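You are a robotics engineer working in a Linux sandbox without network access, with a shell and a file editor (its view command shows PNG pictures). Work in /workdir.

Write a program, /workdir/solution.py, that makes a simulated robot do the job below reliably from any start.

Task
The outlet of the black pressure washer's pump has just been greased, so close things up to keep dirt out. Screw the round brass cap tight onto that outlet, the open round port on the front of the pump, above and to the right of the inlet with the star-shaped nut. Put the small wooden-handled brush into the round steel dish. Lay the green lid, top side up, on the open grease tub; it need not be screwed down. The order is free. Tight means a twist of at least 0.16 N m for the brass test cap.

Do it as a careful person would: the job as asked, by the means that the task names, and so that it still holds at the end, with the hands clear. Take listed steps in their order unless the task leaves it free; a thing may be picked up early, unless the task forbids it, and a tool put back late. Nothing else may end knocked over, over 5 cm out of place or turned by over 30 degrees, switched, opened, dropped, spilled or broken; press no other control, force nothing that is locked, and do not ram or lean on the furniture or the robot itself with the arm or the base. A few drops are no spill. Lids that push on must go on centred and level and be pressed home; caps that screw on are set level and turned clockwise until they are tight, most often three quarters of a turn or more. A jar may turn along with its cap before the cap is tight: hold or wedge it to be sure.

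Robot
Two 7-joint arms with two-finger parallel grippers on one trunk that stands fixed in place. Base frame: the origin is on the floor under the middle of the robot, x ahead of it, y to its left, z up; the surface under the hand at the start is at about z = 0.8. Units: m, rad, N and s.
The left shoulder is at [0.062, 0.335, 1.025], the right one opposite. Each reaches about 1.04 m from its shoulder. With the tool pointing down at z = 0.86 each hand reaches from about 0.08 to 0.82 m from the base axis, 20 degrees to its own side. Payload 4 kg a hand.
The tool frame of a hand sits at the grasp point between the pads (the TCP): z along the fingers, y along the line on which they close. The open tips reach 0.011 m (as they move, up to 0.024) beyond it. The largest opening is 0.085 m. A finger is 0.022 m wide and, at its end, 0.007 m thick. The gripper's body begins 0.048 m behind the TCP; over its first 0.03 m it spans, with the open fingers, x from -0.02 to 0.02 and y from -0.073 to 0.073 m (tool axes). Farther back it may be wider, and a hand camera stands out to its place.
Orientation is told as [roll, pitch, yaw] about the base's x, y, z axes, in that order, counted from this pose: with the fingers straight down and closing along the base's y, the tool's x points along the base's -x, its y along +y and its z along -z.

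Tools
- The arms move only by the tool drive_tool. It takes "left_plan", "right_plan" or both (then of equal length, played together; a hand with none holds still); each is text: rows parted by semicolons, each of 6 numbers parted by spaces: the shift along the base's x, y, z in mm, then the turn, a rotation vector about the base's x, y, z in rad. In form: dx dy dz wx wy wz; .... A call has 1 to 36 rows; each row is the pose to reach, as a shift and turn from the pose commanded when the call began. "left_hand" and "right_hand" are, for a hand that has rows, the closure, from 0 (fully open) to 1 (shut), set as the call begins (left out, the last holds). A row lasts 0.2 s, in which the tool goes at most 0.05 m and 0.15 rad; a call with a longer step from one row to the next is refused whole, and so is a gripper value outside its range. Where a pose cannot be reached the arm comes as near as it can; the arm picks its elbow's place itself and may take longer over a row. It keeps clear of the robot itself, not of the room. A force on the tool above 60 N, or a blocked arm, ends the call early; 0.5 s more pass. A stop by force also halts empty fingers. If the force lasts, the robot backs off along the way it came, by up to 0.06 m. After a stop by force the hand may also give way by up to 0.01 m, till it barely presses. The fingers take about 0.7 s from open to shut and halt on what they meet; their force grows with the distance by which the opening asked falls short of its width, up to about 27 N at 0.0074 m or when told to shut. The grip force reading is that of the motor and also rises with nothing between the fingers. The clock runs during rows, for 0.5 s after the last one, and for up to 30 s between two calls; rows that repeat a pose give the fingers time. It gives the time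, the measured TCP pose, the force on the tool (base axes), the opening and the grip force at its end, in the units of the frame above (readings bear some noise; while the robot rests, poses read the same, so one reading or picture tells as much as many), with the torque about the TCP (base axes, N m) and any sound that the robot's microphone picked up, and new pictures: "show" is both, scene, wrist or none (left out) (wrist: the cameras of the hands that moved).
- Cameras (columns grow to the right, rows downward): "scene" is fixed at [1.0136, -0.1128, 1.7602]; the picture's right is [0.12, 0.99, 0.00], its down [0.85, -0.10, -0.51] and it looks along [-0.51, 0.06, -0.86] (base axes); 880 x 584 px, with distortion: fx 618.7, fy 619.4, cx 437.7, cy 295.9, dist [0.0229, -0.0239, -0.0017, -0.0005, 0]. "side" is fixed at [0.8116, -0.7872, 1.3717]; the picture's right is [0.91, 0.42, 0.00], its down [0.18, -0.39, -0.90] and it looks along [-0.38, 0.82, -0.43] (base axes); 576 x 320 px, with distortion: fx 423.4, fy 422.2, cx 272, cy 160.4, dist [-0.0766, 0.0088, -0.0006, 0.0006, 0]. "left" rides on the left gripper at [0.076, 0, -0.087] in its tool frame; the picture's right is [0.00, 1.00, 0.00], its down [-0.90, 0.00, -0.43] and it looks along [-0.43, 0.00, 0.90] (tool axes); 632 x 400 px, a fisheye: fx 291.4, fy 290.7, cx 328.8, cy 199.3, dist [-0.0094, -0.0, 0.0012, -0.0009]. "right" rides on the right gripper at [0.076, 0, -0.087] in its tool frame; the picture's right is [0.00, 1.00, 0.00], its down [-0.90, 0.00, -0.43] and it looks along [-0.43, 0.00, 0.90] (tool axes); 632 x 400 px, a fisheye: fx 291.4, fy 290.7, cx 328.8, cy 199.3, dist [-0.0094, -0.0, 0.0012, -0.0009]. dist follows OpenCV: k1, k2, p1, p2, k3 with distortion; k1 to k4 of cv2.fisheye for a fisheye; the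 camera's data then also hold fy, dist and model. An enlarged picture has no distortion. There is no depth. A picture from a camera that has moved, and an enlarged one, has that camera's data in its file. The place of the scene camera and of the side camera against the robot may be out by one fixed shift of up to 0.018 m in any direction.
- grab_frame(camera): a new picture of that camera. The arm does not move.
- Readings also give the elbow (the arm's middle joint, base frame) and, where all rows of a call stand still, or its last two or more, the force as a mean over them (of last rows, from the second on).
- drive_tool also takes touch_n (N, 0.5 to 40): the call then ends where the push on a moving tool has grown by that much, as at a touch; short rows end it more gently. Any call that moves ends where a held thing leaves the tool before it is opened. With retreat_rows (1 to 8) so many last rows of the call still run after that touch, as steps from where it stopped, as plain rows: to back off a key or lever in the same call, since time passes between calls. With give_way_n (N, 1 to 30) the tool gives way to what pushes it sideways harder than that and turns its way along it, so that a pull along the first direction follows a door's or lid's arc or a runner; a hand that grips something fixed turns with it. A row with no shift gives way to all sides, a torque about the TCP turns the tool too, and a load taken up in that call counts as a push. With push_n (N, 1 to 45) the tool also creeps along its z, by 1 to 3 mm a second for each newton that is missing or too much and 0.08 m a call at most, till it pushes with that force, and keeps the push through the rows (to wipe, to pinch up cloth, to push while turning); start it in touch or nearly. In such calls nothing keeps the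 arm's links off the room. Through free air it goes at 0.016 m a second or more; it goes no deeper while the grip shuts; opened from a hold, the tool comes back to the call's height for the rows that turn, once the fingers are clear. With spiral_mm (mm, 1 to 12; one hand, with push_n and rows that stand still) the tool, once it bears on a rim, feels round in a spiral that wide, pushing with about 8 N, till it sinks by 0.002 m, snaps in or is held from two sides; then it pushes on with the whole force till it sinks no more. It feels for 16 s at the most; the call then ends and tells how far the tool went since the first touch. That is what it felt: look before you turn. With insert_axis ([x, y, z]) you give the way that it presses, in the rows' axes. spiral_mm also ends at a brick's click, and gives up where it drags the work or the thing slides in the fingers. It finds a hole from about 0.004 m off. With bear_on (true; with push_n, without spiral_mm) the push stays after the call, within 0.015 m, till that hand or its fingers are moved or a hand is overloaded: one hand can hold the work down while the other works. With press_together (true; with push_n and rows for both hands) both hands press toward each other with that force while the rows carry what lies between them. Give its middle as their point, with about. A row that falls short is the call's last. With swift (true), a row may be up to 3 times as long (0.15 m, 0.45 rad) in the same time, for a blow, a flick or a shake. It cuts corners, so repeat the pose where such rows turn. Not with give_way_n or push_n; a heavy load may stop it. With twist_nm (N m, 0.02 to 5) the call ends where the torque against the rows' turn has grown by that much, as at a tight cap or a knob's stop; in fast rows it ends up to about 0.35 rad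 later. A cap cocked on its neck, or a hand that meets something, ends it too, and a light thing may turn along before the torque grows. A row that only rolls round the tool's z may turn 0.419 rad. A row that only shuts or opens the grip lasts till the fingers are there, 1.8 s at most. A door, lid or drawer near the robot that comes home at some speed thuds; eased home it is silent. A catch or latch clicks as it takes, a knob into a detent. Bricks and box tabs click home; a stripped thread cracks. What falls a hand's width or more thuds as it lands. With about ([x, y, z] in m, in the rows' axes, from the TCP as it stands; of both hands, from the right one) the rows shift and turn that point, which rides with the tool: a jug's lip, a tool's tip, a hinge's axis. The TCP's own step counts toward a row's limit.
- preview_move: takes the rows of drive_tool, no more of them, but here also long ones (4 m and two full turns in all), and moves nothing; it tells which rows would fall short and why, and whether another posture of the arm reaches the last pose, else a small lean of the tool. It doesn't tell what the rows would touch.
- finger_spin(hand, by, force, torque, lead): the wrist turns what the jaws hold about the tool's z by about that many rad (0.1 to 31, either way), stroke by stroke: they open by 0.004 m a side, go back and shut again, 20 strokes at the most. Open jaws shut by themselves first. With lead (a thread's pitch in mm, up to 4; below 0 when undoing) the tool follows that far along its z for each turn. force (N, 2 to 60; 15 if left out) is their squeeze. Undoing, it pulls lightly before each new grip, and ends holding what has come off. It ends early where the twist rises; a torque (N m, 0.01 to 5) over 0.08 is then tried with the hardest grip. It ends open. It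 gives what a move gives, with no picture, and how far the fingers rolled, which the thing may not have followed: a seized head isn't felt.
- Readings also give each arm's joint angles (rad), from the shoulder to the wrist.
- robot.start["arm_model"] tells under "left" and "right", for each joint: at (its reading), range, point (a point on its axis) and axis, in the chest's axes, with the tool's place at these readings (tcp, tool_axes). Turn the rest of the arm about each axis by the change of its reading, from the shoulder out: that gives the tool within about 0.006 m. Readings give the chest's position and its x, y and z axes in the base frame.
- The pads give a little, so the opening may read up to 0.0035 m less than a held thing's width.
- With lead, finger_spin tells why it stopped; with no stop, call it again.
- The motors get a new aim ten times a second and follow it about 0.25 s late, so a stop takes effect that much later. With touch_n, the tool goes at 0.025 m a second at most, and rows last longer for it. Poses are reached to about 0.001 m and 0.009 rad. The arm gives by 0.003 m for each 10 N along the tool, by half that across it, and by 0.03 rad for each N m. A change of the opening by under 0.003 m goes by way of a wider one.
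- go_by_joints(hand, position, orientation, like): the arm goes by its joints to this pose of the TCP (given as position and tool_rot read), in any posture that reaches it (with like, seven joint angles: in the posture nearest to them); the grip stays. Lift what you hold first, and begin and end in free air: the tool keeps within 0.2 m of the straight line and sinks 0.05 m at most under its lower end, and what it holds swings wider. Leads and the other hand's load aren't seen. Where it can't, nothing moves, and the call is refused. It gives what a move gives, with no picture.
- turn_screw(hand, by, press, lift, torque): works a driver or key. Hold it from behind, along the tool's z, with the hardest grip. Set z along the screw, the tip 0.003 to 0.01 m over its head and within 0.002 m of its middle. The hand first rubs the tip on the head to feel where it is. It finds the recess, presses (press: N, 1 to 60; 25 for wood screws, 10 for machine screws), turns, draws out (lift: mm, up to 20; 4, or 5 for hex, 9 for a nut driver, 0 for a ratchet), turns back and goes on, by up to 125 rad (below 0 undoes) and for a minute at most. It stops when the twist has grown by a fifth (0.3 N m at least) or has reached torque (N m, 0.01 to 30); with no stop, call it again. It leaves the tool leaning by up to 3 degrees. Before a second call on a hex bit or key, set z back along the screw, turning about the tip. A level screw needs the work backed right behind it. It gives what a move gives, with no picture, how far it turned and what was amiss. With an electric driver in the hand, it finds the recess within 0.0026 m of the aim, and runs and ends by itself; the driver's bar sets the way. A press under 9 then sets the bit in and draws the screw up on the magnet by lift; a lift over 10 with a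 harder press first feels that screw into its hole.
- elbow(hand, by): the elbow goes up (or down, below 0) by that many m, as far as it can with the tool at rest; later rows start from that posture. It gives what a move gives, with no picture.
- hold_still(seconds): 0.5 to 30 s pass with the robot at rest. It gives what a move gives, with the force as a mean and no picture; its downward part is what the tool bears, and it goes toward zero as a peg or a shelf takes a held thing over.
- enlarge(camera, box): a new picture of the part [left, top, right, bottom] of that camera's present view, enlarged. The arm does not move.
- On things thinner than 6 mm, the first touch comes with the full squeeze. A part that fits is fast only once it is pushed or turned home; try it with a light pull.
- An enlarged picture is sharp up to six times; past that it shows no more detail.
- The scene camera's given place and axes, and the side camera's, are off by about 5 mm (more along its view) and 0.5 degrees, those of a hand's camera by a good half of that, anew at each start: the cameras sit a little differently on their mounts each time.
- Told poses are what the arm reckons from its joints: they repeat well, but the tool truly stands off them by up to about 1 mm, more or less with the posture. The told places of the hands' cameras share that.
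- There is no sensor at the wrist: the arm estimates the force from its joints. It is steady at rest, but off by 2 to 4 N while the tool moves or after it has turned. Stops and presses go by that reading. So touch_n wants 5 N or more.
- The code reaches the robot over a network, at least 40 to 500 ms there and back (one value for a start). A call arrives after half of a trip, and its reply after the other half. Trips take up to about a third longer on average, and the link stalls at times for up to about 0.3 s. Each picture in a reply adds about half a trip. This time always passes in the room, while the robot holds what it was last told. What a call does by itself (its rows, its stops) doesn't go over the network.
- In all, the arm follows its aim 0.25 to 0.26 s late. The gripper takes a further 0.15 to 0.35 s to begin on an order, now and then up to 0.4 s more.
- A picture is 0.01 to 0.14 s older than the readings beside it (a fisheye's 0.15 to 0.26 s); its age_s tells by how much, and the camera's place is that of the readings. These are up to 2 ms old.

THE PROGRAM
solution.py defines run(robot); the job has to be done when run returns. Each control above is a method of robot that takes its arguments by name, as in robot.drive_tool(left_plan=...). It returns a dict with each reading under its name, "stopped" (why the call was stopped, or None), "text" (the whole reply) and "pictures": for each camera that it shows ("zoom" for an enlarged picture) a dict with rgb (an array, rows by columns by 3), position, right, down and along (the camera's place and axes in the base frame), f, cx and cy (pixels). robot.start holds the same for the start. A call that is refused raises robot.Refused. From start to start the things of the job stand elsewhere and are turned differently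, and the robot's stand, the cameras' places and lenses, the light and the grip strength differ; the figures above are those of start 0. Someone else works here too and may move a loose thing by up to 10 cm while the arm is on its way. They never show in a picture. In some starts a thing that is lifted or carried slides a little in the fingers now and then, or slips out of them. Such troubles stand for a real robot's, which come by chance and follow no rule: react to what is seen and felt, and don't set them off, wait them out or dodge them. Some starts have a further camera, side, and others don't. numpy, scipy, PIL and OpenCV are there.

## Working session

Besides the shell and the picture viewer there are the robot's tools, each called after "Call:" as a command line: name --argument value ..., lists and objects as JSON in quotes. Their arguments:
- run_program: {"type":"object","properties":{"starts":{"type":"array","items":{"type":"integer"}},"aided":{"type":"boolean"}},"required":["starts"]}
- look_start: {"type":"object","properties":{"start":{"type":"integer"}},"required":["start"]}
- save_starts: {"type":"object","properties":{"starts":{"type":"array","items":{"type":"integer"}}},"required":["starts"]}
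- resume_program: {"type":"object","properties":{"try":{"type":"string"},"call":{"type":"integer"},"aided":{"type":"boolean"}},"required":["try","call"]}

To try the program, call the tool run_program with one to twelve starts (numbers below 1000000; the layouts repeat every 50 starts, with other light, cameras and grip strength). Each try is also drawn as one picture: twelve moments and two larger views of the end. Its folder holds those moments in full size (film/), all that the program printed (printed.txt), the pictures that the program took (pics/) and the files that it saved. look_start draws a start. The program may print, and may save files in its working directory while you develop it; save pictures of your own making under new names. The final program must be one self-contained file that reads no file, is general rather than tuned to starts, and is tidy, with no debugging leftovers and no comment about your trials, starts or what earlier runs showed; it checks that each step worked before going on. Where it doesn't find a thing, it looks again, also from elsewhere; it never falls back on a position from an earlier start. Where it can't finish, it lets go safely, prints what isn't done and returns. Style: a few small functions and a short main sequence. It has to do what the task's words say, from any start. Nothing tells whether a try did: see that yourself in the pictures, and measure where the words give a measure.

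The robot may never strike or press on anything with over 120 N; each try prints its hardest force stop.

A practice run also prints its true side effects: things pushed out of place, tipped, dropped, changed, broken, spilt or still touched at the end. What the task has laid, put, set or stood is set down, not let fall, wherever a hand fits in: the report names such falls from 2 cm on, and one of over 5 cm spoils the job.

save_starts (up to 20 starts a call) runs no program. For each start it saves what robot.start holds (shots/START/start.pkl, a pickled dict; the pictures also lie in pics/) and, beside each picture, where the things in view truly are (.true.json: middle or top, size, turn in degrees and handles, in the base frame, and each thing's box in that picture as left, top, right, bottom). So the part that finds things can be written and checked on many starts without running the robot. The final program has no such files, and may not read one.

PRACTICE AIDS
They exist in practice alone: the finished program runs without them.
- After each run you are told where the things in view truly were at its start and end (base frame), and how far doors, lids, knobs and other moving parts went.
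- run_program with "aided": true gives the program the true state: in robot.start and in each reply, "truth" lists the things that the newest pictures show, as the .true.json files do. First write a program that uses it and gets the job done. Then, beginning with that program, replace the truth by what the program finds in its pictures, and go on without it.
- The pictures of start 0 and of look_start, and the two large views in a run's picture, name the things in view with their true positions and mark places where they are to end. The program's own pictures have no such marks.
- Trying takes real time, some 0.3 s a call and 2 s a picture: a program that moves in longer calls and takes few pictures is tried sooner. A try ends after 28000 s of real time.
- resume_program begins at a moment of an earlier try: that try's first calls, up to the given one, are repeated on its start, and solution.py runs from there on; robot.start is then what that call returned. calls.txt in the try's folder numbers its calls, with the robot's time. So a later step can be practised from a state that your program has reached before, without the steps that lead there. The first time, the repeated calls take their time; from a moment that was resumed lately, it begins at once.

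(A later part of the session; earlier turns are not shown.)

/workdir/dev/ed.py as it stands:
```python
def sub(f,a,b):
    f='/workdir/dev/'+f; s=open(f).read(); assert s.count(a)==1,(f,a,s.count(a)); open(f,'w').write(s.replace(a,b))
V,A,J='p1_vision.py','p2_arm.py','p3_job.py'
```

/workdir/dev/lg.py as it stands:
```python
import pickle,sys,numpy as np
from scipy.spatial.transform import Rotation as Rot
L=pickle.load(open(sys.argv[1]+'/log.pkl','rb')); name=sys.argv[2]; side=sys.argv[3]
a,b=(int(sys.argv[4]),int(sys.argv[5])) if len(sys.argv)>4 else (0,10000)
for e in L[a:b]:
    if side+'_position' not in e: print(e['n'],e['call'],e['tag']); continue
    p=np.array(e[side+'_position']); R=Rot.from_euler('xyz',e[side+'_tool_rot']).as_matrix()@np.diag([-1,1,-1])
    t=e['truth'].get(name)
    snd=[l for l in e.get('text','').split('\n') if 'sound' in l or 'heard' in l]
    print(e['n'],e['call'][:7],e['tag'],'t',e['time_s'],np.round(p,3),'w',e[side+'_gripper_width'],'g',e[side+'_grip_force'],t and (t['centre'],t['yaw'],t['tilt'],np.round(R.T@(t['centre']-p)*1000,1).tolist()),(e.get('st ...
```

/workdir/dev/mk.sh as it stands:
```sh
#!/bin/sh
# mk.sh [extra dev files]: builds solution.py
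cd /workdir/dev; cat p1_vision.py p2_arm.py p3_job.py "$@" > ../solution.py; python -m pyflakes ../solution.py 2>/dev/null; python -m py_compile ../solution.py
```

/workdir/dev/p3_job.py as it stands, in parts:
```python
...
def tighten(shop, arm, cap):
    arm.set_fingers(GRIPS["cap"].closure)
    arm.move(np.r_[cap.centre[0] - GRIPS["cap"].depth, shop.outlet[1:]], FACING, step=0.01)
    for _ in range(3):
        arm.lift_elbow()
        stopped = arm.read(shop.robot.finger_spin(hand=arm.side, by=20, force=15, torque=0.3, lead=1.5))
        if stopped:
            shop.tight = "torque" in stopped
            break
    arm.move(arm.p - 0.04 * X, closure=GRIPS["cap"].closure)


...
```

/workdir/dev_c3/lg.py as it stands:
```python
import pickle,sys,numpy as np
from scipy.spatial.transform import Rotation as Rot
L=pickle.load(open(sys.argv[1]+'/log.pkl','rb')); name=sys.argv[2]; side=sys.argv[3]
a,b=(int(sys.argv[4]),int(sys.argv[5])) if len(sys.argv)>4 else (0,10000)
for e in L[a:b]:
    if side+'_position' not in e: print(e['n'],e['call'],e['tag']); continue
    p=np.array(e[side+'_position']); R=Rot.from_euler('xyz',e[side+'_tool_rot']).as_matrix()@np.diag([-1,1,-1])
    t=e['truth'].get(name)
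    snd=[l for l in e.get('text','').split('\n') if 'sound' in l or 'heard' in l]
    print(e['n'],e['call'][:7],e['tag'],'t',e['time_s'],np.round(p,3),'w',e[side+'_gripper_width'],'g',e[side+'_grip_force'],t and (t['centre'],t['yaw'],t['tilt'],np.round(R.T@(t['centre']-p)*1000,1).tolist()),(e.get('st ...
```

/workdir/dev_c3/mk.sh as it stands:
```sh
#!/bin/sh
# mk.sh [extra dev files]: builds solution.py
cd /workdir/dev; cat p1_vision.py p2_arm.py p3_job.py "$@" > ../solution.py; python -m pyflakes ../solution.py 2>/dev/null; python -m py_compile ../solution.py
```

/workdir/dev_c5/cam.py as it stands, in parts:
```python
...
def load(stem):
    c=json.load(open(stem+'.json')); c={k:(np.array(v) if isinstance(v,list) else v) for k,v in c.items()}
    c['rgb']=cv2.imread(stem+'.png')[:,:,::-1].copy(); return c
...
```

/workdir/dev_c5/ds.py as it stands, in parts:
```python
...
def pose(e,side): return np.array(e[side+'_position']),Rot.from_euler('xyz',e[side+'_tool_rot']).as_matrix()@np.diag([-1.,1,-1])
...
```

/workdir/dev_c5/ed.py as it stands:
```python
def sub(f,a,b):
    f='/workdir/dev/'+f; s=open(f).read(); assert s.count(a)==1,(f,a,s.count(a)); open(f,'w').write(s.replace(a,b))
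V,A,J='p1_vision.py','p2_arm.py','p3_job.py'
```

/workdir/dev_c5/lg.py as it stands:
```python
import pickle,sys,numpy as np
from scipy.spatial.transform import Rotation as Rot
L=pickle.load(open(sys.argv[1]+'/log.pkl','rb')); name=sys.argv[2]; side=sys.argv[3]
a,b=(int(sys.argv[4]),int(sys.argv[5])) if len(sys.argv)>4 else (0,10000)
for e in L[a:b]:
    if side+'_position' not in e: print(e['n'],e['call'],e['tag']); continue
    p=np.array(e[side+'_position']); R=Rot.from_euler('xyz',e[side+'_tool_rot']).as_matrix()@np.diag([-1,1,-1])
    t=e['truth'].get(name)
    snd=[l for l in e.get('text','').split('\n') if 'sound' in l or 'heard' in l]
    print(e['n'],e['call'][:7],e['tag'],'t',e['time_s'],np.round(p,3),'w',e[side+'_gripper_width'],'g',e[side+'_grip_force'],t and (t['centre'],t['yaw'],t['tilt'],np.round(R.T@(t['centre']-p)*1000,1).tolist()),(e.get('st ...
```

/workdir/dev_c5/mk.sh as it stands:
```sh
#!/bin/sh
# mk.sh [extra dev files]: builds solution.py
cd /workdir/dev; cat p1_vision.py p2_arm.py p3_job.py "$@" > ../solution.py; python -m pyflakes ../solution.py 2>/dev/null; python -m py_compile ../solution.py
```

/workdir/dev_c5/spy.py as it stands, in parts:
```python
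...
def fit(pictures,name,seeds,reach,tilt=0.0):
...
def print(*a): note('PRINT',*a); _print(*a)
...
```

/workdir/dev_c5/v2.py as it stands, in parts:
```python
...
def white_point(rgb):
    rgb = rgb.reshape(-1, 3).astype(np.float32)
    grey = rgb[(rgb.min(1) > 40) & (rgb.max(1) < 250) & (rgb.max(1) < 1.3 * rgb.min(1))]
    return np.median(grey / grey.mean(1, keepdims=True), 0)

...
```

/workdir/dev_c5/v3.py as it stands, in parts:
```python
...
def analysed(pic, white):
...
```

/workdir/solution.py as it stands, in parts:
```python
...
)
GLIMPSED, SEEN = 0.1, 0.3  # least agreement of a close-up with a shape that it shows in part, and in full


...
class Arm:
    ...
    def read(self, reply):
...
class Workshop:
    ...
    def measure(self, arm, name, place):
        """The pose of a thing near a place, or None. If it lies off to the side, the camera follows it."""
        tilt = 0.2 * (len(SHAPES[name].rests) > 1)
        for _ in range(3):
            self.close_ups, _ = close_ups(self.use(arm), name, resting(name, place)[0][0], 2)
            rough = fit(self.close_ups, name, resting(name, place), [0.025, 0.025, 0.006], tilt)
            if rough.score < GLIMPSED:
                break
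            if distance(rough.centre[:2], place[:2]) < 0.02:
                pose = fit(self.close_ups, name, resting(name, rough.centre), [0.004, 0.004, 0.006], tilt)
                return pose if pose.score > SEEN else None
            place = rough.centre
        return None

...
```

```bash
cd /workdir; python - <<'E'
import pickle,numpy as np,glob,collections
F=pickle.load(open('runs/027_start186/fits.pkl','rb'))
print(sorted({(round(float(f['pose'][2]),2),tuple(float(x) for x in np.round(f['pose'][0],3)),f['reach'][0]) for f in F if f['who']=='measure' and f['name']=='cap' and .22<f['pose'][2]<.45})[-10:])
S=collections.defaultdict(list)
for run in sorted(glob.glob('runs/02[0124567]*')):
    for f in pickle.load(open(run+'/fits.pkl','rb')):
        if f['truth'] is None: continue
        p=f['pose']; e=np.linalg.norm(f['P']+f['R']@(p[0]+(0.0207*p[1] if f['name']=='brush' else 0))-f['truth'])
        if f['who']=='measure' and f['reach'][0]>.01: continue
        S[f['who'],f['name'],bool(e<.008)].append(round(float(p[2]),2))
for k,v in sorted(S.items()): print(k,len(v),sorted(v)[:6] if k[2] else sorted(v)[-6:])
E
sed -n '14,32p' runs/027_start188/notes.txt | cut -c1-150; python dev/lg.py runs/027_start188 brush right 58 80 | cut -c1-200
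```

```text
[(0.23, (0.424, -0.452, 0.824), 0.025), (0.23, (0.424, -0.451, 0.823), 0.025), (0.23, (0.425, -0.452, 0.823), 0.025), (0.23, (0.425, -0.452, 0.824), 0.004), (0.24, (0.424, -0.452, 0.823), 0.004), (0.24, (0.424, -0.452, 0.823), 0.025), (0.25, (0.422, -0.479, 0.827), 0.025), (0.28, (0.422, -0.476, 0.827), 0.025), (0.31, (0.861, 0.132, 0.822), 0.004), (0.31, (0.861, 0.132, 0.822), 0.025)]
('calibrate', 'dish', False) 12 [0.75, 0.75, 0.76, 0.77, 0.77, 0.77]
('calibrate', 'dish', True) 138 [0.66, 0.66, 0.66, 0.68, 0.68, 0.68]
('calibrate', 'lid', False) 17 [0.87, 0.88, 0.89, 0.89, 0.89, 0.89]
('calibrate', 'lid', True) 133 [0.69, 0.71, 0.72, 0.72, 0.72, 0.72]
('find', 'brush', False) 2 [0.39, 0.54]
('find', 'brush', True) 114 [0.74, 0.74, 0.78, 0.78, 0.78, 0.78]
('find', 'cap', True) 46 [0.47, 0.47, 0.56, 0.56, 0.58, 0.58]
('find', 'dish', True) 2 [0.66, 0.66]
('find', 'lid', False) 4 [0.13, 0.24, 0.25, 0.29]
('find', 'lid', True) 118 [0.67, 0.67, 0.68, 0.68, 0.69, 0.69]
('find', 'tub', True) 2 [0.73, 0.73]
('find_washer', 'gauge', False) 20 [0.85, 0.85, 0.86, 0.87, 0.89, 0.89]
('find_washer', 'gauge', True) 30 [0.74, 0.74, 0.77, 0.78, 0.78, 0.79]
('look_at_load', 'cap', False) 2 [0.04, 0.04]
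('look_at_load', 'cap', True) 54 [0.55, 0.56, 0.57, 0.57, 0.57, 0.57]
('look_at_load', 'lid', True) 51 [0.55, 0.58, 0.61, 0.61, 0.61, 0.63]
('look_at_outlet', 'cap', False) 89 [0.02, 0.02, 0.02, 0.02, 0.02, 0.02]
('look_at_outlet', 'cap', True) 147 [0.51, 0.51, 0.51, 0.51, 0.52, 0.52]
('look_at_outlet', 'outlet', True) 89 [0.58, 0.59, 0.61, 0.61, 0.61, 0.61]
('measure', 'brush', True) 108 [0.69, 0.7, 0.75, 0.77, 0.78, 0.79]
('measure', 'cap', False) 14 [0.23, 0.23, 0.23, 0.23, 0.24, 0.31]
('measure', 'cap', True) 69 [0.43, 0.48, 0.49, 0.49, 0.51, 0.53]
('measure', 'lid', True) 103 [0.68, 0.69, 0.7, 0.7, 0.71, 0.71]
('measure_below', 'dish', True) 50 [0.67, 0.69, 0.71, 0.71, 0.71, 0.71]
('measure_below', 'tub', True) 51 [0.54, 0.63, 0.65, 0.65, 0.65, 0.65]
('pick', 'brush', False) 8 [0.0, 0.0, 0.0, 0.01, 0.09, 0.71]
('pick', 'brush', True) 56 [0.6, 0.67, 0.7, 0.71, 0.72, 0.73]
('pick', 'cap', True) 73 [0.35, 0.37, 0.41, 0.42, 0.42, 0.43]
('pick', 'lid', False) 3 [0.01, 0.01, 0.28]
('pick', 'lid', True) 56 [0.47, 0.65, 0.68, 0.69, 0.69, 0.69]
('stow_brush', 'dish', True) 100 [0.6, 0.6, 0.62, 0.62, 0.62, 0.62]
 42 fit look_at_load lid 0.77 [0.3966, 0.0166, 0.8726] tilt 0.6 | err [-0.4, 0.6, -0.4] true tilt 0
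 44 stop cover_tub/put/feel: stopped in row 14 (left hand): the force on the tool changed by as much as was asked; the commanded pose now l
 51 fit measure lid 0.82 [0.3464, -0.0246, 0.8391] tilt 0.5 | err [-0.6, 0.4, 0.1] true tilt 0
 51 fit measure lid 0.82 [0.3464, -0.0246, 0.8391] tilt 0.5 | err [-0.6, 0.4, 0.1] true tilt 0
 57 fit measure brush 0.85 [0.5833, -0.1552, 0.8041] tilt 91.4 | err [0.4, 0.2, -0.4] true tilt 23
 57 fit measure brush 0.85 [0.5833, -0.1553, 0.804] tilt 91.4 | err [0.4, 0.2, -0.5] true tilt 23
 60 fit pick brush 0.00 [0.5862, -0.1528, 0.806] tilt 91.4 | err [-54.7, -60.3, 1.5] true tilt 23
 60 PRINT Setback: the brush has been moved
 67 fit measure brush 0.29 [0.6327, -0.1053, 0.821] tilt 114.2 | err [-12.1, -52.1, 8.5] true tilt 23
 71 fit measure brush 0.75 [0.6416, -0.0905, 0.8009] tilt 89.5 | err [1.8, 1.7, -3.0] true tilt 23
 71 fit measure brush 0.75 [0.6416, -0.0906, 0.8006] tilt 89.2 | err [1.8, 1.6, -3.1] true tilt 23
 74 fit pick brush 0.67 [0.6392, -0.0921, 0.7986] tilt 89.2 | err [-0.6, 0.2, -5.1] true tilt 23
 80 fit measure_below dish 0.72 [0.3636, -0.2789, 0.8402] tilt 0.0 | err [0.6, 1.1, 0.2] true tilt 0
 82 stop stow_brush/put/feel: stopped in row 24 (right hand): the force on the tool changed by as much as was asked; the commanded pose now 
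 89 fit measure brush 0.82 [0.3565, -0.3076, 0.837] tilt 102.7 | err [0.7, 0.9, -0.5] true tilt 27
 89 fit measure brush 0.82 [0.3565, -0.3075, 0.8371] tilt 102.7 | err [0.7, 1.0, -0.5] true tilt 27
 89 fit stow_brush dish 0.63 [0.3632, -0.2801, 0.8421] tilt 0.0 | err [0.2, -0.1, 2.1] true tilt 0
 92 fit look_at_outlet cap 0.01 [0.7629, -0.0005, 0.9698] tilt 90.0 | err [292.9, 19.5, 160.8] true tilt 0
 92 fit look_at_outlet outlet 0.65 [0.7487, -0.0027, 0.9636] tilt 90.0 | err [-1.3, -1.2, -1.4] true tilt None
58 drive_t stow_brush/fetch/pick/travel/skirt/move t 179.3 [ 0.584 -0.154  0.885] w 0.0272 g 0.0 ([0.586, -0.135, 0.804], 82.0, 23, [19.8, -0.4, 81.2]) 
59 drive_t stow_brush/fetch/pick/feel t 187.0 [ 0.583 -0.155  0.823] w 0.0272 g 0.5 ([0.644, -0.072, 0.804], 79.0, 23, [91.1, 47.7, 19.4]) 
60 enlarge stow_brush/fetch/pick/look
61 drive_t clear_hands t 189.9 [ 0.583 -0.156  0.871] w 0.0272 g 0.0 ([0.644, -0.072, 0.804], 79.0, 23, [92.0, 48.2, 66.9]) 
62 drive_t clear_hands/park/travel/skirt/move t 194.0 [ 0.421 -0.44   1.15 ] w 0.0272 g 0.1 ([0.644, -0.072, 0.804], 79.0, 23, [186.9, 386.5, 347.3]) 
63 go_by_j clear_hands/park t 194.9 [ 0.42  -0.441  1.15 ] w 0.0272 g 0.1 ([0.644, -0.072, 0.804], 79.0, 23, [187.3, 387.5, 346.9]) 
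64 drive_t stow_brush/find/measure/measure/close_ups/travel/skirt/move t 198.9 [ 0.583 -0.155  0.9  ] w 0.0852 g 0.1 ([0.644, -0.072, 0.804], 79.0, 23, [82.9, 61.0, 95.3]) 
65 enlarge stow_brush/find/measure/measure/close_ups/look
66 drive_t stow_brush/find/measure/measure/close_ups/travel/skirt/move t 203.0 [ 0.583 -0.155  0.9  ] w 0.0852 g 0.0 ([0.644, -0.072, 0.804], 79.0, 23, [61.0, -83.0, 95.0]) 
67 enlarge stow_brush/find/measure/measure/close_ups/look
68 drive_t stow_brush/find/measure/measure/close_ups/travel/skirt/move t 210.2 [ 0.633 -0.106  0.9  ] w 0.0852 g 0.1 ([0.644, -0.072, 0.804], 79.0, 23, [16.4, 31.9, 95.7]) 
69 enlarge stow_brush/find/measure/measure/close_ups/look
70 drive_t stow_brush/find/measure/measure/close_ups/travel/skirt/move t 214.3 [ 0.6   -0.138  0.888] w 0.0852 g 0.1 ([0.644, -0.072, 0.804], 79.0, 23, [28.2, -15.2, 110.9]) 
71 enlarge stow_brush/find/measure/measure/close_ups/look
72 drive_t stow_brush/fetch/pick/travel/skirt/move t 220.8 [ 0.642 -0.09   0.885] w 0.0272 g 0.1 ([0.644, -0.072, 0.804], 79.0, 23, [17.5, -1.4, 81.0]) 
73 drive_t stow_brush/fetch/pick/feel t 228.6 [ 0.642 -0.09   0.823] w 0.0268 g 0.1 ([0.644, -0.072, 0.804], 79.0, 23, [18.5, -1.6, 19.3]) 
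74 enlarge stow_brush/fetch/pick/look
75 drive_t stow_brush/fetch/pick/set_fingers t 232.4 [ 0.642 -0.09   0.824] w 0.0084 g 25.0 ([0.646, -0.072, 0.804], 78.0, 23, [18.5, 0.3, 20.0]) 
76 drive_t stow_brush/fetch/pick/set_fingers t 233.7 [ 0.642 -0.09   0.824] w 0.0084 g 24.6 ([0.646, -0.072, 0.804], 78.0, 23, [18.6, 0.3, 20.0]) 
77 drive_t stow_brush/fetch/pick/move t 235.6 [ 0.641 -0.091  0.883] w 0.0084 g 24.7 ([0.645, -0.074, 0.863], 78.0, 23, [17.7, 0.4, 19.8]) 
78 drive_t stow_brush/fetch/pick/move t 236.9 [ 0.642 -0.091  0.884] w 0.0084 g 24.0 ([0.646, -0.073, 0.865], 78.0, 23, [18.1, 0.7, 19.3]) 
79 drive_t stow_brush/measure_below/travel/skirt/move t 240.7 [ 0.346 -0.343  0.885] w 0.0084 g 24.5 ([0.351, -0.325, 0.865], 75.0, 22, [18.4, 0.3, 20.2]) 
```

```bash
cd /workdir/dev; python - <<'E'
from ed import *
sub(V,'''GLIMPSED, SEEN = 0.1, 0.3  # least agreement of a close-up with a shape that it shows in part, and in full
''','''# Least agreement of a close-up with a shape: to look closer, to confirm it, and to tell it from other things.
GLIMPSED, SEEN, SURE = 0.1, 0.3, 0.35
''')
sub(J,'''                return pose if pose.score > SEEN else None
''','''                return pose if pose.score > SURE else None
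''')
E
cd ..; dev/mk.sh; wc -l solution.py; awk 'length>120' solution.py; grep -n "open(\|pickle\|truth\|SPY\|dev only" solution.py; grep -n "#" solution.py | cut -c1-150; python - <<'E'
import ast,re
s=open('/workdir/solution.py').read(); t=ast.parse(s)
names=set()
for n in ast.walk(t):
    if isinstance(n,(ast.FunctionDef,ast.ClassDef)): names.add(n.name)
for n in t.body:
    if isinstance(n,ast.Assign):
        for x in ast.walk(n.targets[0]):
            if isinstance(x,ast.Name): names.add(x.id)
print('used once:',[n for n in names if len(re.findall(r'\b'+n+r'\b',s))<2])
print('longest:',sorted(((n.end_lineno-n.lineno+1,n.name) for n in ast.walk(t) if isinstance(n,ast.FunctionDef)),reverse=True)[:6])
E
md5sum solution.py; cp solution.py dev/final_a.py
```

```text
827 solution.py
27:# ---- Shapes: curves of 24 points, with z along the thing's axis and x toward the camera.
49:# size: scale of its details; view: half the width of a close-up; inside, outside: where its colour is and is not;
50:# outline: its edges; rests: how it can lie; underside: its edges seen from the other end, if it can turn over.
76:# Least agreement of a close-up with a shape: to look closer, to confirm it, and to tell it from other things.
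80:# ---- Pictures
234:# ---- Arms
247:# Balls (x, y, z, radius; tool frame) that enclose the knuckles, the camera, the hand and the wrist.
250:# Boxes (least and greatest corner, from the outlet) that enclose the washer's body, its pump and its gauge.
261:FACING = attitude(0, -np.pi / 2)  # the fingers point ahead, with the camera under them
262:HUB = np.array([0.45, -0.08, 0.95]), attitude(-1.2)  # from here the right hand tips up to FACING without a wrist flip
370:        for force in (6, 10):  # a light touch elsewhere may be noise
406:# ---- Finding things
410:# Further places to look from: of the left hand, of the right hand, and the lean of both.
543:# ---- Picking up and setting down
545:# closure: of the fingers before the grasp; depth: of the thing's middle beyond the TCP; low: least height of the
546:# TCP over the bench; radius, half: of the thing as a cylinder; slope: of its axis from upright, at rest.
551:TIPPING = (-0.44, 0.87)  # the leans that keep the hand and its camera off the bench
607:    centre, axis = arm.held.centre * [1, 0, 1], arm.held.axis * [1, 0, 1]  # the pads keep it between them
662:# ---- The chores. Each gives True if it finds its work done; otherwise it takes the work a stage further.
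664:LID_SEAT = BENCH + 0.0385  # height of the lid's middle when its skirt is down over the tub's rim
665:PARALLAX = 0.001 * X  # between the tub, which the camera sees from above, and the held lid, which it sees aslant
744:        for turn in (-1, 3):  # turning back first lets the cap settle on the thread
776:# ---- Main sequence
823:        for goal in [*chores, *chores]:  # the second round checks that each result still holds
used once: ['run']
longest: [(33, 'fit'), (24, 'pick'), (23, 'likely_places'), (22, 'agreement'), (16, 'persist'), (15, 'start_thread')]
0224b247c8c46af8ed9cdc4814252516  solution.py
```

Call:
run_program --starts '[40,41,42,43,44]'

```text
start 40: the program ran to its end; ended at 479 s after 147 calls; force stops 0; side effects: none; picture: runs/028_start40/film.png
truly, at the start (base frame, m): small grease brush middle [0.636, -0.235, 0.804], turned 82.0 degrees; parts dish top [0.399, -0.328, 0.814], turned -5.0 degrees; pressure washer middle [0.874, -0.225, 0.929], turned -90.0 degrees; lid of the grease tub middle [0.484, 0.368, 0.805], turned 69.0 degrees; tub of silicone grease middle [0.373, -0.017, 0.82], turned -23.0 degrees; steel parts dish middle [0.399, -0.328, 0.821], turned -5.0 degrees
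truly, at the end (base frame, m): small grease brush middle [0.399, -0.337, 0.833], turned 90.0 degrees; parts dish top [0.399, -0.328, 0.814], turned -5.0 degrees; pressure washer middle [0.874, -0.225, 0.929], turned -90.0 degrees; lid of the grease tub middle [0.373, -0.017, 0.839], turned 56.0 degrees; tub of silicone grease middle [0.373, -0.017, 0.82], turned -23.0 degrees; steel parts dish middle [0.399, -0.328, 0.821], turned -5.0 degrees; washer switch middle [0.784, -0.322, 0.929], turned to 0.0 degrees (shut 0.0, open 90.0)
truly, parts that move: washer switch turns from 0 (shut) to 90 (open) degrees: 0 at the start, 0 to 0 on the way, 0 at the end; inlet swivel nut turns from 0 (shut) to 360 (open) degrees: -0 at the start, -0 to -0 on the way, -0 at the end; upper middle drawer of the work bench slides from 0 (shut) to 360 (open) mm: 0 at the start, 0 to 0 on the way, 0 at the end; pressure knob turns from 0 (shut) to 270 (open) degrees: 0 at the start, 0 to 0 on the way, 0 at the end; washer hood turns from 0 (shut) to 100 (open) degrees: -0 at the start, -0 to -0 on the way, -0 at the end; lower middle drawer of the work bench slides from 0 (shut) to 360 (open) mm: 0 at the start, 0 to 0 on the way, 0 at the end; release sleeve of the hose coupler slides from 0 (shut) to 5 (open) mm: -0 at the start, -0 to -0 on the way, -0 at the end; gauge needle turns from 0 (shut) to 270 (open) degrees: -0 at the start, -0 to -0 on the way, -0 at the end
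Setback: the lid has been moved
All done.

start 41: the program ran to its end; ended at 437 s after 147 calls; force stops 0; side effects: none; picture: runs/028_start41/film.png
truly, at the start (base frame, m): small grease brush middle [0.586, -0.185, 0.804], turned 82.0 degrees; parts dish top [0.396, -0.339, 0.814], turned 58.0 degrees; pressure washer middle [0.824, -0.175, 0.929], turned -90.0 degrees; lid of the grease tub middle [0.357, 0.198, 0.805], turned 88.0 degrees; tub of silicone grease middle [0.352, 0.083, 0.82], turned 5.0 degrees; steel parts dish middle [0.396, -0.339, 0.821], turned 58.0 degrees; brass test cap middle [0.47, -0.07, 0.809], turned -90.0 degrees; washer switch middle [0.734, -0.272, 0.929], turned to 0.0 degrees (shut 0.0, open 90.0)
truly, at the end (base frame, m): small grease brush middle [0.397, -0.347, 0.833], turned 90.0 degrees; parts dish top [0.396, -0.339, 0.814], turned 58.0 degrees; pressure washer middle [0.824, -0.175, 0.929], turned -90.0 degrees; lid of the grease tub middle [0.352, 0.083, 0.839], turned 92.0 degrees; tub of silicone grease middle [0.352, 0.083, 0.82], turned 5.0 degrees; steel parts dish middle [0.396, -0.339, 0.821], turned 58.0 degrees; washer switch middle [0.734, -0.272, 0.929], turned to 0.0 degrees (shut 0.0, open 90.0); cotton-tipped drying swab middle [0.65, -0.575, 0.804], turned -90.0 degrees; blue rag middle [0.692, 0.346, 0.804], its own corners [[0.555, 0.446, 0.803], [0.596, 0.21, 0.804], [0.829, 0.251, 0.803], [0.793, 0.48, 0.803]], 100% lying open
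truly, parts that move: washer switch turns from 0 (shut) to 90 (open) degrees: 0 at the start, 0 to 0 on the way, 0 at the end; washer hood turns from 0 (shut) to 100 (open) degrees: -0 at the start, -0 to -0 on the way, -0 at the end; inlet swivel nut turns from 0 (shut) to 360 (open) degrees: -0 at the start, -0 to -0 on the way, 0 at the end; pressure knob turns from 0 (shut) to 270 (open) degrees: 0 at the start, 0 to 0 on the way, 0 at the end; upper middle drawer of the work bench slides from 0 (shut) to 360 (open) mm: 0 at the start, 0 to 0 on the way, 0 at the end; release sleeve of the hose coupler slides from 0 (shut) to 5 (open) mm: -0 at the start, -0 to -0 on the way, -0 at the end; gauge needle turns from 0 (shut) to 270 (open) degrees: -0 at the start, -0 to -0 on the way, -0 at the end; upper right drawer of the work bench slides from 0 (shut) to 360 (open) mm: 0 at the start, 0 to 0 on the way, 0 at the end
Setback: the lid has been moved
All done.

start 42: the program ran to its end; ended at 451 s after 142 calls; force stops 0; side effects: none; picture: runs/028_start42/film.png
truly, at the start (base frame, m): small grease brush middle [0.536, -0.135, 0.804], turned 82.0 degrees; parts dish top [0.39, -0.262, 0.814], turned -31.0 degrees; pressure washer middle [0.774, -0.125, 0.929], turned -90.0 degrees; lid of the grease tub middle [0.28, 0.228, 0.805], turned -140.0 degrees; tub of silicone grease middle [0.343, -0.045, 0.82], turned -53.0 degrees; steel parts dish middle [0.39, -0.262, 0.821], turned -31.0 degrees; brass test cap middle [0.42, -0.02, 0.809], turned -90.0 degrees; hose nipple for the inlet middle [0.535, 0.23, 0.821], turned -90.0 degrees; pressure knob middle [0.766, 0.012, 1.031], turned to 0.0 degrees (shut 0.0, open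 270.0)
truly, at the end (base frame, m): small grease brush middle [0.39, -0.271, 0.833], turned 90.0 degrees; parts dish top [0.39, -0.262, 0.814], turned -31.0 degrees; pressure washer middle [0.774, -0.125, 0.929], turned -90.0 degrees; lid of the grease tub middle [0.343, -0.045, 0.839], turned -111.0 degrees; tub of silicone grease middle [0.343, -0.045, 0.82], turned -53.0 degrees; steel parts dish middle [0.39, -0.262, 0.821], turned -31.0 degrees; cotton-tipped drying swab middle [0.6, -0.525, 0.804], turned -90.0 degrees; washer switch middle [0.684, -0.222, 0.929], turned to 0.0 degrees (shut 0.0, open 90.0); hose nipple for the inlet middle [0.535, 0.23, 0.821], turned -90.0 degrees; blue rag middle [0.642, 0.396, 0.804], its own corners [[0.505, 0.496, 0.803], [0.546, 0.26, 0.804], [0.779, 0.301, 0.803], [0.743, 0.53, 0.803]], 100% lying open; motor fan middle [0.774, -0.301, 0.918], turned to 0.0 degrees (shut 0.0, open 360.0)
truly, parts that move: pressure knob turns from 0 (shut) to 270 (open) degrees: 0 at the start, 0 to 0 on the way, 0 at the end; washer switch turns from 0 (shut) to 90 (open) degrees: 0 at the start, 0 to 0 on the way, 0 at the end; motor fan turns from 0 (shut) to 360 (open) degrees: 0 at the start, 0 to 0 on the way, 0 at the end; washer hood turns from 0 (shut) to 100 (open) degrees: -0 at the start, -0 to -0 on the way, -0 at the end; inlet swivel nut turns from 0 (shut) to 360 (open) degrees: -0 at the start, -0 to -0 on the way, 0 at the end; upper middle drawer of the work bench slides from 0 (shut) to 360 (open) mm: 0 at the start, 0 to 0 on the way, 0 at the end; release sleeve of the hose coupler slides from 0 (shut) to 5 (open) mm: -0 at the start, -0 to -0 on the way, -0 at the end; gauge needle turns from 0 (shut) to 270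 (open) degrees: -0 at the start, -0 to -0 on the way, -0 at the end
All done.

start 43: the program ran to its end; ended at 410 s after 137 calls; force stops 0; side effects: none; picture: runs/028_start43/film.png
truly, at the start (base frame, m): small grease brush middle [0.586, -0.185, 0.804], turned 82.0 degrees; parts dish top [0.523, -0.404, 0.814], turned 14.0 degrees; pressure washer middle [0.824, -0.175, 0.929], turned -90.0 degrees; lid of the grease tub middle [0.427, 0.34, 0.805], turned -129.0 degrees; tub of silicone grease middle [0.651, 0.049, 0.82], turned -77.0 degrees; steel parts dish middle [0.523, -0.404, 0.821], turned 14.0 degrees; brass test cap middle [0.47, -0.07, 0.809], turned -90.0 degrees; hose nipple for the inlet middle [0.585, 0.18, 0.821], turned -90.0 degrees
truly, at the end (base frame, m): small grease brush middle [0.521, -0.414, 0.833], turned 75.0 degrees; parts dish top [0.523, -0.404, 0.814], turned 14.0 degrees; pressure washer middle [0.824, -0.175, 0.929], turned -90.0 degrees; lid of the grease tub middle [0.652, 0.05, 0.839], turned -129.0 degrees; tub of silicone grease middle [0.652, 0.05, 0.82], turned -77.0 degrees; steel parts dish middle [0.523, -0.404, 0.821], turned 14.0 degrees; washer switch middle [0.734, -0.272, 0.929], turned to 0.0 degrees (shut 0.0, open 90.0); cotton-tipped drying swab middle [0.65, -0.575, 0.804], turned -90.0 degrees
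truly, parts that move: washer switch turns from 0 (shut) to 90 (open) degrees: 0 at the start, 0 to 0 on the way, 0 at the end; washer hood turns from 0 (shut) to 100 (open) degrees: -0 at the start, -0 to -0 on the way, -0 at the end; inlet swivel nut turns from 0 (shut) to 360 (open) degrees: -0 at the start, -0 to -0 on the way, 0 at the end; pressure knob turns from 0 (shut) to 270 (open) degrees: 0 at the start, 0 to 0 on the way, 0 at the end; upper middle drawer of the work bench slides from 0 (shut) to 360 (open) mm: 0 at the start, 0 to 0 on the way, 0 at the end; release sleeve of the hose coupler slides from 0 (shut) to 5 (open) mm: -0 at the start, -0 to -0 on the way, -0 at the end; gauge needle turns from 0 (shut) to 270 (open) degrees: -0 at the start, -0 to -0 on the way, -0 at the end; motor fan turns from 0 (shut) to 360 (open) degrees: 0 at the start, 0 to 0 on the way, 0 at the end
All done.

start 44: the program ran to its end; ended at 433 s after 134 calls; force stops 0; side effects: none; picture: runs/028_start44/film.png
truly, at the start (base frame, m): small grease brush middle [0.636, -0.185, 0.804], turned 82.0 degrees; parts dish top [0.495, -0.444, 0.814], turned -43.0 degrees; pressure washer middle [0.874, -0.175, 0.929], turned -90.0 degrees; lid of the grease tub middle [0.414, 0.246, 0.805], turned -8.0 degrees; tub of silicone grease middle [0.422, -0.039, 0.82], turned -83.0 degrees; brass test cap middle [0.52, -0.07, 0.809], turned -90.0 degrees; hose nipple for the inlet middle [0.635, 0.18, 0.821], turned -90.0 degrees
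truly, at the end (base frame, m): small grease brush middle [0.492, -0.453, 0.833], turned 75.0 degrees; parts dish top [0.495, -0.444, 0.814], turned -42.0 degrees; pressure washer middle [0.874, -0.175, 0.929], turned -90.0 degrees; lid of the grease tub middle [0.422, -0.039, 0.839], turned -8.0 degrees; tub of silicone grease middle [0.422, -0.039, 0.82], turned -83.0 degrees; steel parts dish middle [0.495, -0.444, 0.821], turned -42.0 degrees
truly, parts that move: washer switch turns from 0 (shut) to 90 (open) degrees: 0 at the start, 0 to 0 on the way, 0 at the end; washer hood turns from 0 (shut) to 100 (open) degrees: -0 at the start, -0 to -0 on the way, -0 at the end; upper middle drawer of the work bench slides from 0 (shut) to 360 (open) mm: 0 at the start, 0 to 0 on the way, 0 at the end; inlet swivel nut turns from 0 (shut) to 360 (open) degrees: -0 at the start, -0 to -0 on the way, 0 at the end; pressure knob turns from 0 (shut) to 270 (open) degrees: 0 at the start, 0 to 0 on the way, 0 at the end; lower middle drawer of the work bench slides from 0 (shut) to 360 (open) mm: 0 at the start, 0 to 0 on the way, 0 at the end; release sleeve of the hose coupler slides from 0 (shut) to 5 (open) mm: -0 at the start, -0 to -0 on the way, -0 at the end; gauge needle turns from 0 (shut) to 270 (open) degrees: -0 at the start, -0 to -0 on the way, -0 at the end
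All done.
```

Call:
run_program --starts '[45,46,47,48,49]'

```text
start 45: the program ran to its end; ended at 397 s after 133 calls; force stops 0; side effects: none; picture: runs/029_start45/film.png
truly, at the start (base frame, m): small grease brush middle [0.536, -0.135, 0.804], turned 82.0 degrees; parts dish top [0.414, -0.332, 0.814], turned -77.0 degrees; pressure washer middle [0.774, -0.125, 0.929], turned -90.0 degrees; lid of the grease tub middle [0.314, 0.236, 0.805], turned -40.0 degrees; tub of silicone grease middle [0.312, 0.102, 0.82], turned -150.0 degrees; brass test cap middle [0.42, -0.02, 0.809], turned -90.0 degrees; hose nipple for the inlet middle [0.535, 0.23, 0.821], turned -90.0 degrees; pressure knob middle [0.766, 0.012, 1.031], turned to 0.0 degrees (shut 0.0, open 270.0); steel parts dish middle [0.414, -0.332, 0.821], turned -77.0 degrees
truly, at the end (base frame, m): small grease brush middle [0.414, -0.34, 0.833], turned 90.0 degrees; parts dish top [0.414, -0.332, 0.814], turned -77.0 degrees; pressure washer middle [0.774, -0.125, 0.929], turned -90.0 degrees; lid of the grease tub middle [0.313, 0.102, 0.839], turned -24.0 degrees; tub of silicone grease middle [0.313, 0.102, 0.82], turned -150.0 degrees; steel parts dish middle [0.414, -0.332, 0.821], turned -77.0 degrees; cotton-tipped drying swab middle [0.6, -0.525, 0.804], turned -90.0 degrees; washer switch middle [0.684, -0.222, 0.929], turned to 0.0 degrees (shut 0.0, open 90.0); hose nipple for the inlet middle [0.535, 0.23, 0.821], turned -90.0 degrees; blue rag middle [0.642, 0.396, 0.804], its own corners [[0.505, 0.496, 0.803], [0.546, 0.26, 0.804], [0.779, 0.301, 0.803], [0.743, 0.53, 0.803]], 100% lying open; motor fan middle [0.774, -0.301, 0.918],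 turned to 0.0 degrees (shut 0.0, open 360.0)
truly, parts that move: pressure knob turns from 0 (shut) to 270 (open) degrees: 0 at the start, 0 to 0 on the way, 0 at the end; washer switch turns from 0 (shut) to 90 (open) degrees: 0 at the start, 0 to 0 on the way, 0 at the end; motor fan turns from 0 (shut) to 360 (open) degrees: 0 at the start, 0 to 0 on the way, 0 at the end; washer hood turns from 0 (shut) to 100 (open) degrees: -0 at the start, -0 to -0 on the way, -0 at the end; inlet swivel nut turns from 0 (shut) to 360 (open) degrees: -0 at the start, -0 to -0 on the way, 0 at the end; upper middle drawer of the work bench slides from 0 (shut) to 360 (open) mm: 0 at the start, 0 to 0 on the way, 0 at the end; release sleeve of the hose coupler slides from 0 (shut) to 5 (open) mm: -0 at the start, -0 to -0 on the way, -0 at the end; gauge needle turns from 0 (shut) to 270 (open) degrees: -0 at the start, -0 to -0 on the way, -0 at the end
All done.

start 46: the program ran to its end; ended at 457 s after 146 calls; force stops 0; side effects: none; picture: runs/029_start46/film.png
truly, at the start (base frame, m): small grease brush middle [0.586, -0.185, 0.804], turned 82.0 degrees; parts dish top [0.476, -0.389, 0.814], turned 44.0 degrees; pressure washer middle [0.824, -0.174, 0.929], turned -90.0 degrees; lid of the grease tub middle [0.337, 0.346, 0.805], turned -54.0 degrees; tub of silicone grease middle [0.377, -0.121, 0.82], turned 164.0 degrees; steel parts dish middle [0.476, -0.389, 0.821], turned 44.0 degrees; brass test cap middle [0.47, -0.07, 0.809], turned -90.0 degrees; washer switch middle [0.734, -0.272, 0.929], turned to 0.0 degrees (shut 0.0, open 90.0)
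truly, at the end (base frame, m): small grease brush middle [0.474, -0.397, 0.833], turned 75.0 degrees; parts dish top [0.476, -0.389, 0.814], turned 44.0 degrees; pressure washer middle [0.824, -0.174, 0.929], turned -90.0 degrees; lid of the grease tub middle [0.377, -0.121, 0.839], turned -28.0 degrees; tub of silicone grease middle [0.377, -0.121, 0.82], turned 165.0 degrees; steel parts dish middle [0.476, -0.389, 0.821], turned 44.0 degrees; washer switch middle [0.734, -0.272, 0.929], turned to 0.0 degrees (shut 0.0, open 90.0); cotton-tipped drying swab middle [0.65, -0.575, 0.804], turned -90.0 degrees
truly, parts that move: washer switch turns from 0 (shut) to 90 (open) degrees: 0 at the start, 0 to 0 on the way, 0 at the end; washer hood turns from 0 (shut) to 100 (open) degrees: -0 at the start, -0 to -0 on the way, -0 at the end; inlet swivel nut turns from 0 (shut) to 360 (open) degrees: -0 at the start, -0 to -0 on the way, 0 at the end; pressure knob turns from 0 (shut) to 270 (open) degrees: 0 at the start, 0 to 0 on the way, 0 at the end; upper middle drawer of the work bench slides from 0 (shut) to 360 (open) mm: 0 at the start, 0 to 0 on the way, 0 at the end; release sleeve of the hose coupler slides from 0 (shut) to 5 (open) mm: -0 at the start, -0 to -0 on the way, -0 at the end; gauge needle turns from 0 (shut) to 270 (open) degrees: -0 at the start, -0 to -0 on the way, -0 at the end; upper right drawer of the work bench slides from 0 (shut) to 360 (open) mm: 0 at the start, 0 to 0 on the way, 0 at the end
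Setback: the lid has been moved
All done.

start 47: the program ran to its end; ended at 427 s after 136 calls; force stops 0; side effects: none; picture: runs/029_start47/film.png
truly, at the start (base frame, m): small grease brush middle [0.636, -0.185, 0.804], turned 82.0 degrees; parts dish top [0.524, -0.359, 0.814], turned 99.0 degrees; pressure washer middle [0.874, -0.175, 0.929], turned -90.0 degrees; lid of the grease tub middle [0.413, 0.2, 0.805], turned -48.0 degrees; tub of silicone grease middle [0.468, 0.069, 0.82], turned -73.0 degrees; brass test cap middle [0.52, -0.07, 0.809], turned -90.0 degrees
truly, at the end (base frame, m): small grease brush middle [0.521, -0.366, 0.833], turned 75.0 degrees; parts dish top [0.524, -0.359, 0.814], turned 99.0 degrees; pressure washer middle [0.874, -0.175, 0.929], turned -90.0 degrees; lid of the grease tub middle [0.468, 0.068, 0.839], turned -5.0 degrees; tub of silicone grease middle [0.468, 0.068, 0.82], turned -74.0 degrees; steel parts dish middle [0.524, -0.359, 0.821], turned 99.0 degrees
truly, parts that move: washer switch turns from 0 (shut) to 90 (open) degrees: 0 at the start, 0 to 0 on the way, 0 at the end; washer hood turns from 0 (shut) to 100 (open) degrees: -0 at the start, -0 to -0 on the way, -0 at the end; upper middle drawer of the work bench slides from 0 (shut) to 360 (open) mm: 0 at the start, 0 to 0 on the way, 0 at the end; inlet swivel nut turns from 0 (shut) to 360 (open) degrees: -0 at the start, -0 to -0 on the way, -0 at the end; pressure knob turns from 0 (shut) to 270 (open) degrees: 0 at the start, 0 to 0 on the way, 0 at the end; lower middle drawer of the work bench slides from 0 (shut) to 360 (open) mm: 0 at the start, 0 to 0 on the way, 0 at the end; release sleeve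 of the hose coupler slides from 0 (shut) to 5 (open) mm: -0 at the start, -0 to -0 on the way, -0 at the end; gauge needle turns from 0 (shut) to 270 (open) degrees: -0 at the start, -0 to -0 on the way, -0 at the end
All done.

start 48: the program ran to its end; ended at 423 s after 133 calls; force stops 0; side effects: none; picture: runs/029_start48/film.png
truly, at the start (base frame, m): small grease brush middle [0.586, -0.185, 0.804], turned 82.0 degrees; parts dish top [0.449, -0.269, 0.814], turned -53.0 degrees; pressure washer middle [0.824, -0.175, 0.929], turned -90.0 degrees; lid of the grease tub middle [0.357, -0.004, 0.805], turned -180.0 degrees; tub of silicone grease middle [0.409, 0.289, 0.82], turned -145.0 degrees; steel parts dish middle [0.449, -0.269, 0.821], turned -53.0 degrees; brass test cap middle [0.47, -0.07, 0.809], turned -90.0 degrees; hose nipple for the inlet middle [0.585, 0.18, 0.821], turned -90.0 degrees
truly, at the end (base frame, m): small grease brush middle [0.45, -0.277, 0.833], turned 90.0 degrees; parts dish top [0.449, -0.269, 0.814], turned -53.0 degrees; pressure washer middle [0.824, -0.175, 0.929], turned -90.0 degrees; lid of the grease tub middle [0.409, 0.289, 0.839], turned -135.0 degrees; tub of silicone grease middle [0.409, 0.289, 0.82], turned -145.0 degrees; steel parts dish middle [0.449, -0.269, 0.821], turned -53.0 degrees; washer switch middle [0.734, -0.272, 0.929], turned to 0.0 degrees (shut 0.0, open 90.0); cotton-tipped drying swab middle [0.65, -0.575, 0.804], turned -90.0 degrees
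truly, parts that move: washer switch turns from 0 (shut) to 90 (open) degrees: 0 at the start, 0 to 0 on the way, 0 at the end; washer hood turns from 0 (shut) to 100 (open) degrees: -0 at the start, -0 to -0 on the way, -0 at the end; inlet swivel nut turns from 0 (shut) to 360 (open) degrees: -0 at the start, -0 to -0 on the way, 0 at the end; pressure knob turns from 0 (shut) to 270 (open) degrees: 0 at the start, 0 to 0 on the way, 0 at the end; upper middle drawer of the work bench slides from 0 (shut) to 360 (open) mm: 0 at the start, 0 to 0 on the way, 0 at the end; release sleeve of the hose coupler slides from 0 (shut) to 5 (open) mm: -0 at the start, -0 to -0 on the way, -0 at the end; gauge needle turns from 0 (shut) to 270 (open) degrees: -0 at the start, -0 to -0 on the way, -0 at the end; motor fan turns from 0 (shut) to 360 (open) degrees: 0 at the start, 0 to 0 on the way, 0 at the end
All done.

start 49: the program ran to its end; ended at 431 s after 132 calls; force stops 0; side effects: none; picture: runs/029_start49/film.png
truly, at the start (base frame, m): small grease brush middle [0.586, -0.135, 0.804], turned 82.0 degrees; parts dish top [0.443, -0.376, 0.814], turned 170.0 degrees; pressure washer middle [0.824, -0.125, 0.929], turned -90.0 degrees; lid of the grease tub middle [0.365, 0.275, 0.805], turned 11.0 degrees; tub of silicone grease middle [0.408, 0.028, 0.82], turned -88.0 degrees; brass test cap middle [0.47, -0.02, 0.809], turned -90.0 degrees
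truly, at the end (base frame, m): small grease brush middle [0.441, -0.385, 0.833], turned 75.0 degrees; parts dish top [0.443, -0.376, 0.814], turned 171.0 degrees; pressure washer middle [0.824, -0.125, 0.929], turned -90.0 degrees; lid of the grease tub middle [0.408, 0.028, 0.839], turned -4.0 degrees; tub of silicone grease middle [0.408, 0.028, 0.82], turned -88.0 degrees; steel parts dish middle [0.443, -0.376, 0.821], turned 171.0 degrees; hose nipple for the inlet middle [0.585, 0.23, 0.821], turned -90.0 degrees; cotton-tipped drying swab middle [0.65, -0.525, 0.804], turned -90.0 degrees; washer switch middle [0.734, -0.222, 0.929], turned to 0.0 degrees (shut 0.0, open 90.0); blue rag middle [0.692, 0.396, 0.804], its own corners [[0.555, 0.496, 0.803], [0.596, 0.26, 0.804], [0.829, 0.301, 0.803], [0.793, 0.53, 0.803]], 100% lying open
truly, parts that move: washer switch turns from 0 (shut) to 90 (open) degrees: 0 at the start, 0 to 0 on the way, 0 at the end; washer hood turns from 0 (shut) to 100 (open) degrees: -0 at the start, -0 to -0 on the way, -0 at the end; pressure knob turns from 0 (shut) to 270 (open) degrees: 0 at the start, 0 to 0 on the way, 0 at the end; inlet swivel nut turns from 0 (shut) to 360 (open) degrees: -0 at the start, -0 to -0 on the way, -0 at the end; upper middle drawer of the work bench slides from 0 (shut) to 360 (open) mm: 0 at the start, 0 to 0 on the way, 0 at the end; release sleeve of the hose coupler slides from 0 (shut) to 5 (open) mm: -0 at the start, -0 to -0 on the way, -0 at the end; gauge needle turns from 0 (shut) to 270 (open) degrees: -0 at the start, -0 to -0 on the way, -0 at the end; upper right drawer of the work bench slides from 0 (shut) to 360 (open) mm: 0 at the start, 0 to 0 on the way, 0 at the end
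All done.
```

```bash
cd /workdir; cat > dev/final_check.py <<'E'
import glob,json,sys,numpy as np,cv2
sys.path.insert(0,'/workdir/dev'); from final_a import *
W={40:(.874,-.225),41:(.824,-.175),42:(.774,-.125),43:(.824,-.175),44:(.874,-.175),45:(.774,-.125),46:(.824,-.174),47:(.874,-.175),48:(.824,-.175),49:(.824,-.125)}
def load(f):
    j=json.load(open(f[:-4]+'.json')); p={k:(np.array(v) if isinstance(v,list) else v) for k,v in j.items()}
    p['rgb']=cv2.imread(f)[...,::-1].copy(); return p
cols=[]
for s,(x,y) in W.items():
    run=glob.glob(f'runs/02[89]_start{s}')[0]; z=sorted(glob.glob(run+'/pics/*_zoom.png'))
    face=np.array([x,y,.929])+[-.074,.1235,.036]
    p=analysed(load(z[-1]),white_point(load(run+'/pics/000_right.png')['rgb']))
    cap=fit([p],'cap',[(face,-X)],[.008,.004,.004])
    calls=[l.split() for l in open(run+'/calls.txt') if l[0].isdigit()]
    spins=[(c[0],round(float(c[1])-float(calls[i-1][1]),1)) for i,c in enumerate(calls) if c[-1]=='finger_spin']
    print(s,'cap-face mm (camera uncalibrated)',((cap.centre-face)*1000).round(1),'score %.2f'%cap.score,'spins',spins,'last call',calls[-1][0])
    ims=[cv2.resize(cv2.imread(f),(256,200)) for f in (z[-1],z[-2],z[-4])]
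    cv2.putText(ims[0],str(s),(5,22),0,.8,(0,255,255),2); cols.append(np.vstack(ims))
cv2.imwrite('view/final.png',np.vstack([np.hstack(cols[:5]),np.hstack(cols[5:])]))
E
python dev/final_check.py; ls dev/h_* dev/*tight* 2>/dev/null; cat runs/023_start9/printed.txt | head -20
```

```text
40 cap-face mm (camera uncalibrated) [2.9 2.6 0.6] score 0.59 spins [('122', 45.5)] last call 147
41 cap-face mm (camera uncalibrated) [4.9 0.2 2.5] score 0.56 spins [('122', 45.5)] last call 147
42 cap-face mm (camera uncalibrated) [ 6.5 -1.   0.7] score 0.53 spins [('117', 45.7)] last call 142
43 cap-face mm (camera uncalibrated) [ 4.5  4.2 -1.3] score 0.63 spins [('110', 57.0)] last call 137
44 cap-face mm (camera uncalibrated) [ 1.9 -0.7  1.4] score 0.61 spins [('109', 46.4)] last call 134
45 cap-face mm (camera uncalibrated) [5.3 0.3 0.3] score 0.52 spins [('108', 45.6)] last call 133
46 cap-face mm (camera uncalibrated) [ 5.4 -3.5  0.9] score 0.65 spins [('121', 57.0)] last call 146
47 cap-face mm (camera uncalibrated) [ 3.5 -1.3  0. ] score 0.65 spins [('111', 45.5)] last call 136
48 cap-face mm (camera uncalibrated) [-0.6 -0.1 -2. ] score 0.63 spins [('108', 45.6)] last call 133
49 cap-face mm (camera uncalibrated) [ 5.3 -0.9  0.2] score 0.63 spins [('107', 46.4)] last call 132
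dev/h_miss.py
free cw grip 0.0 -0.13 -0.14 -0.10 -0.08
free ccw grip 0.0 -0.15 -0.19 -0.17 -0.20 -0.17 -0.12
held ccw grip 21.6 0.15 0.19 0.23 0.23 0.27 0.22 0.25 0.24 0.24 0.19 0.23 0.30 0.28 0.27 0.21 0.17 0.14 0.06 0.05 0.06 0.11 0.08 0.05 0.08
held ccw grip 21.1 0.00 0.01 -0.08 -0.09 -0.09 -0.07 -0.02 -0.15 -0.12 -0.15 -0.16 -0.21
free ccw grip 0.0 -0.27 -0.27 -0.37 -0.30
```

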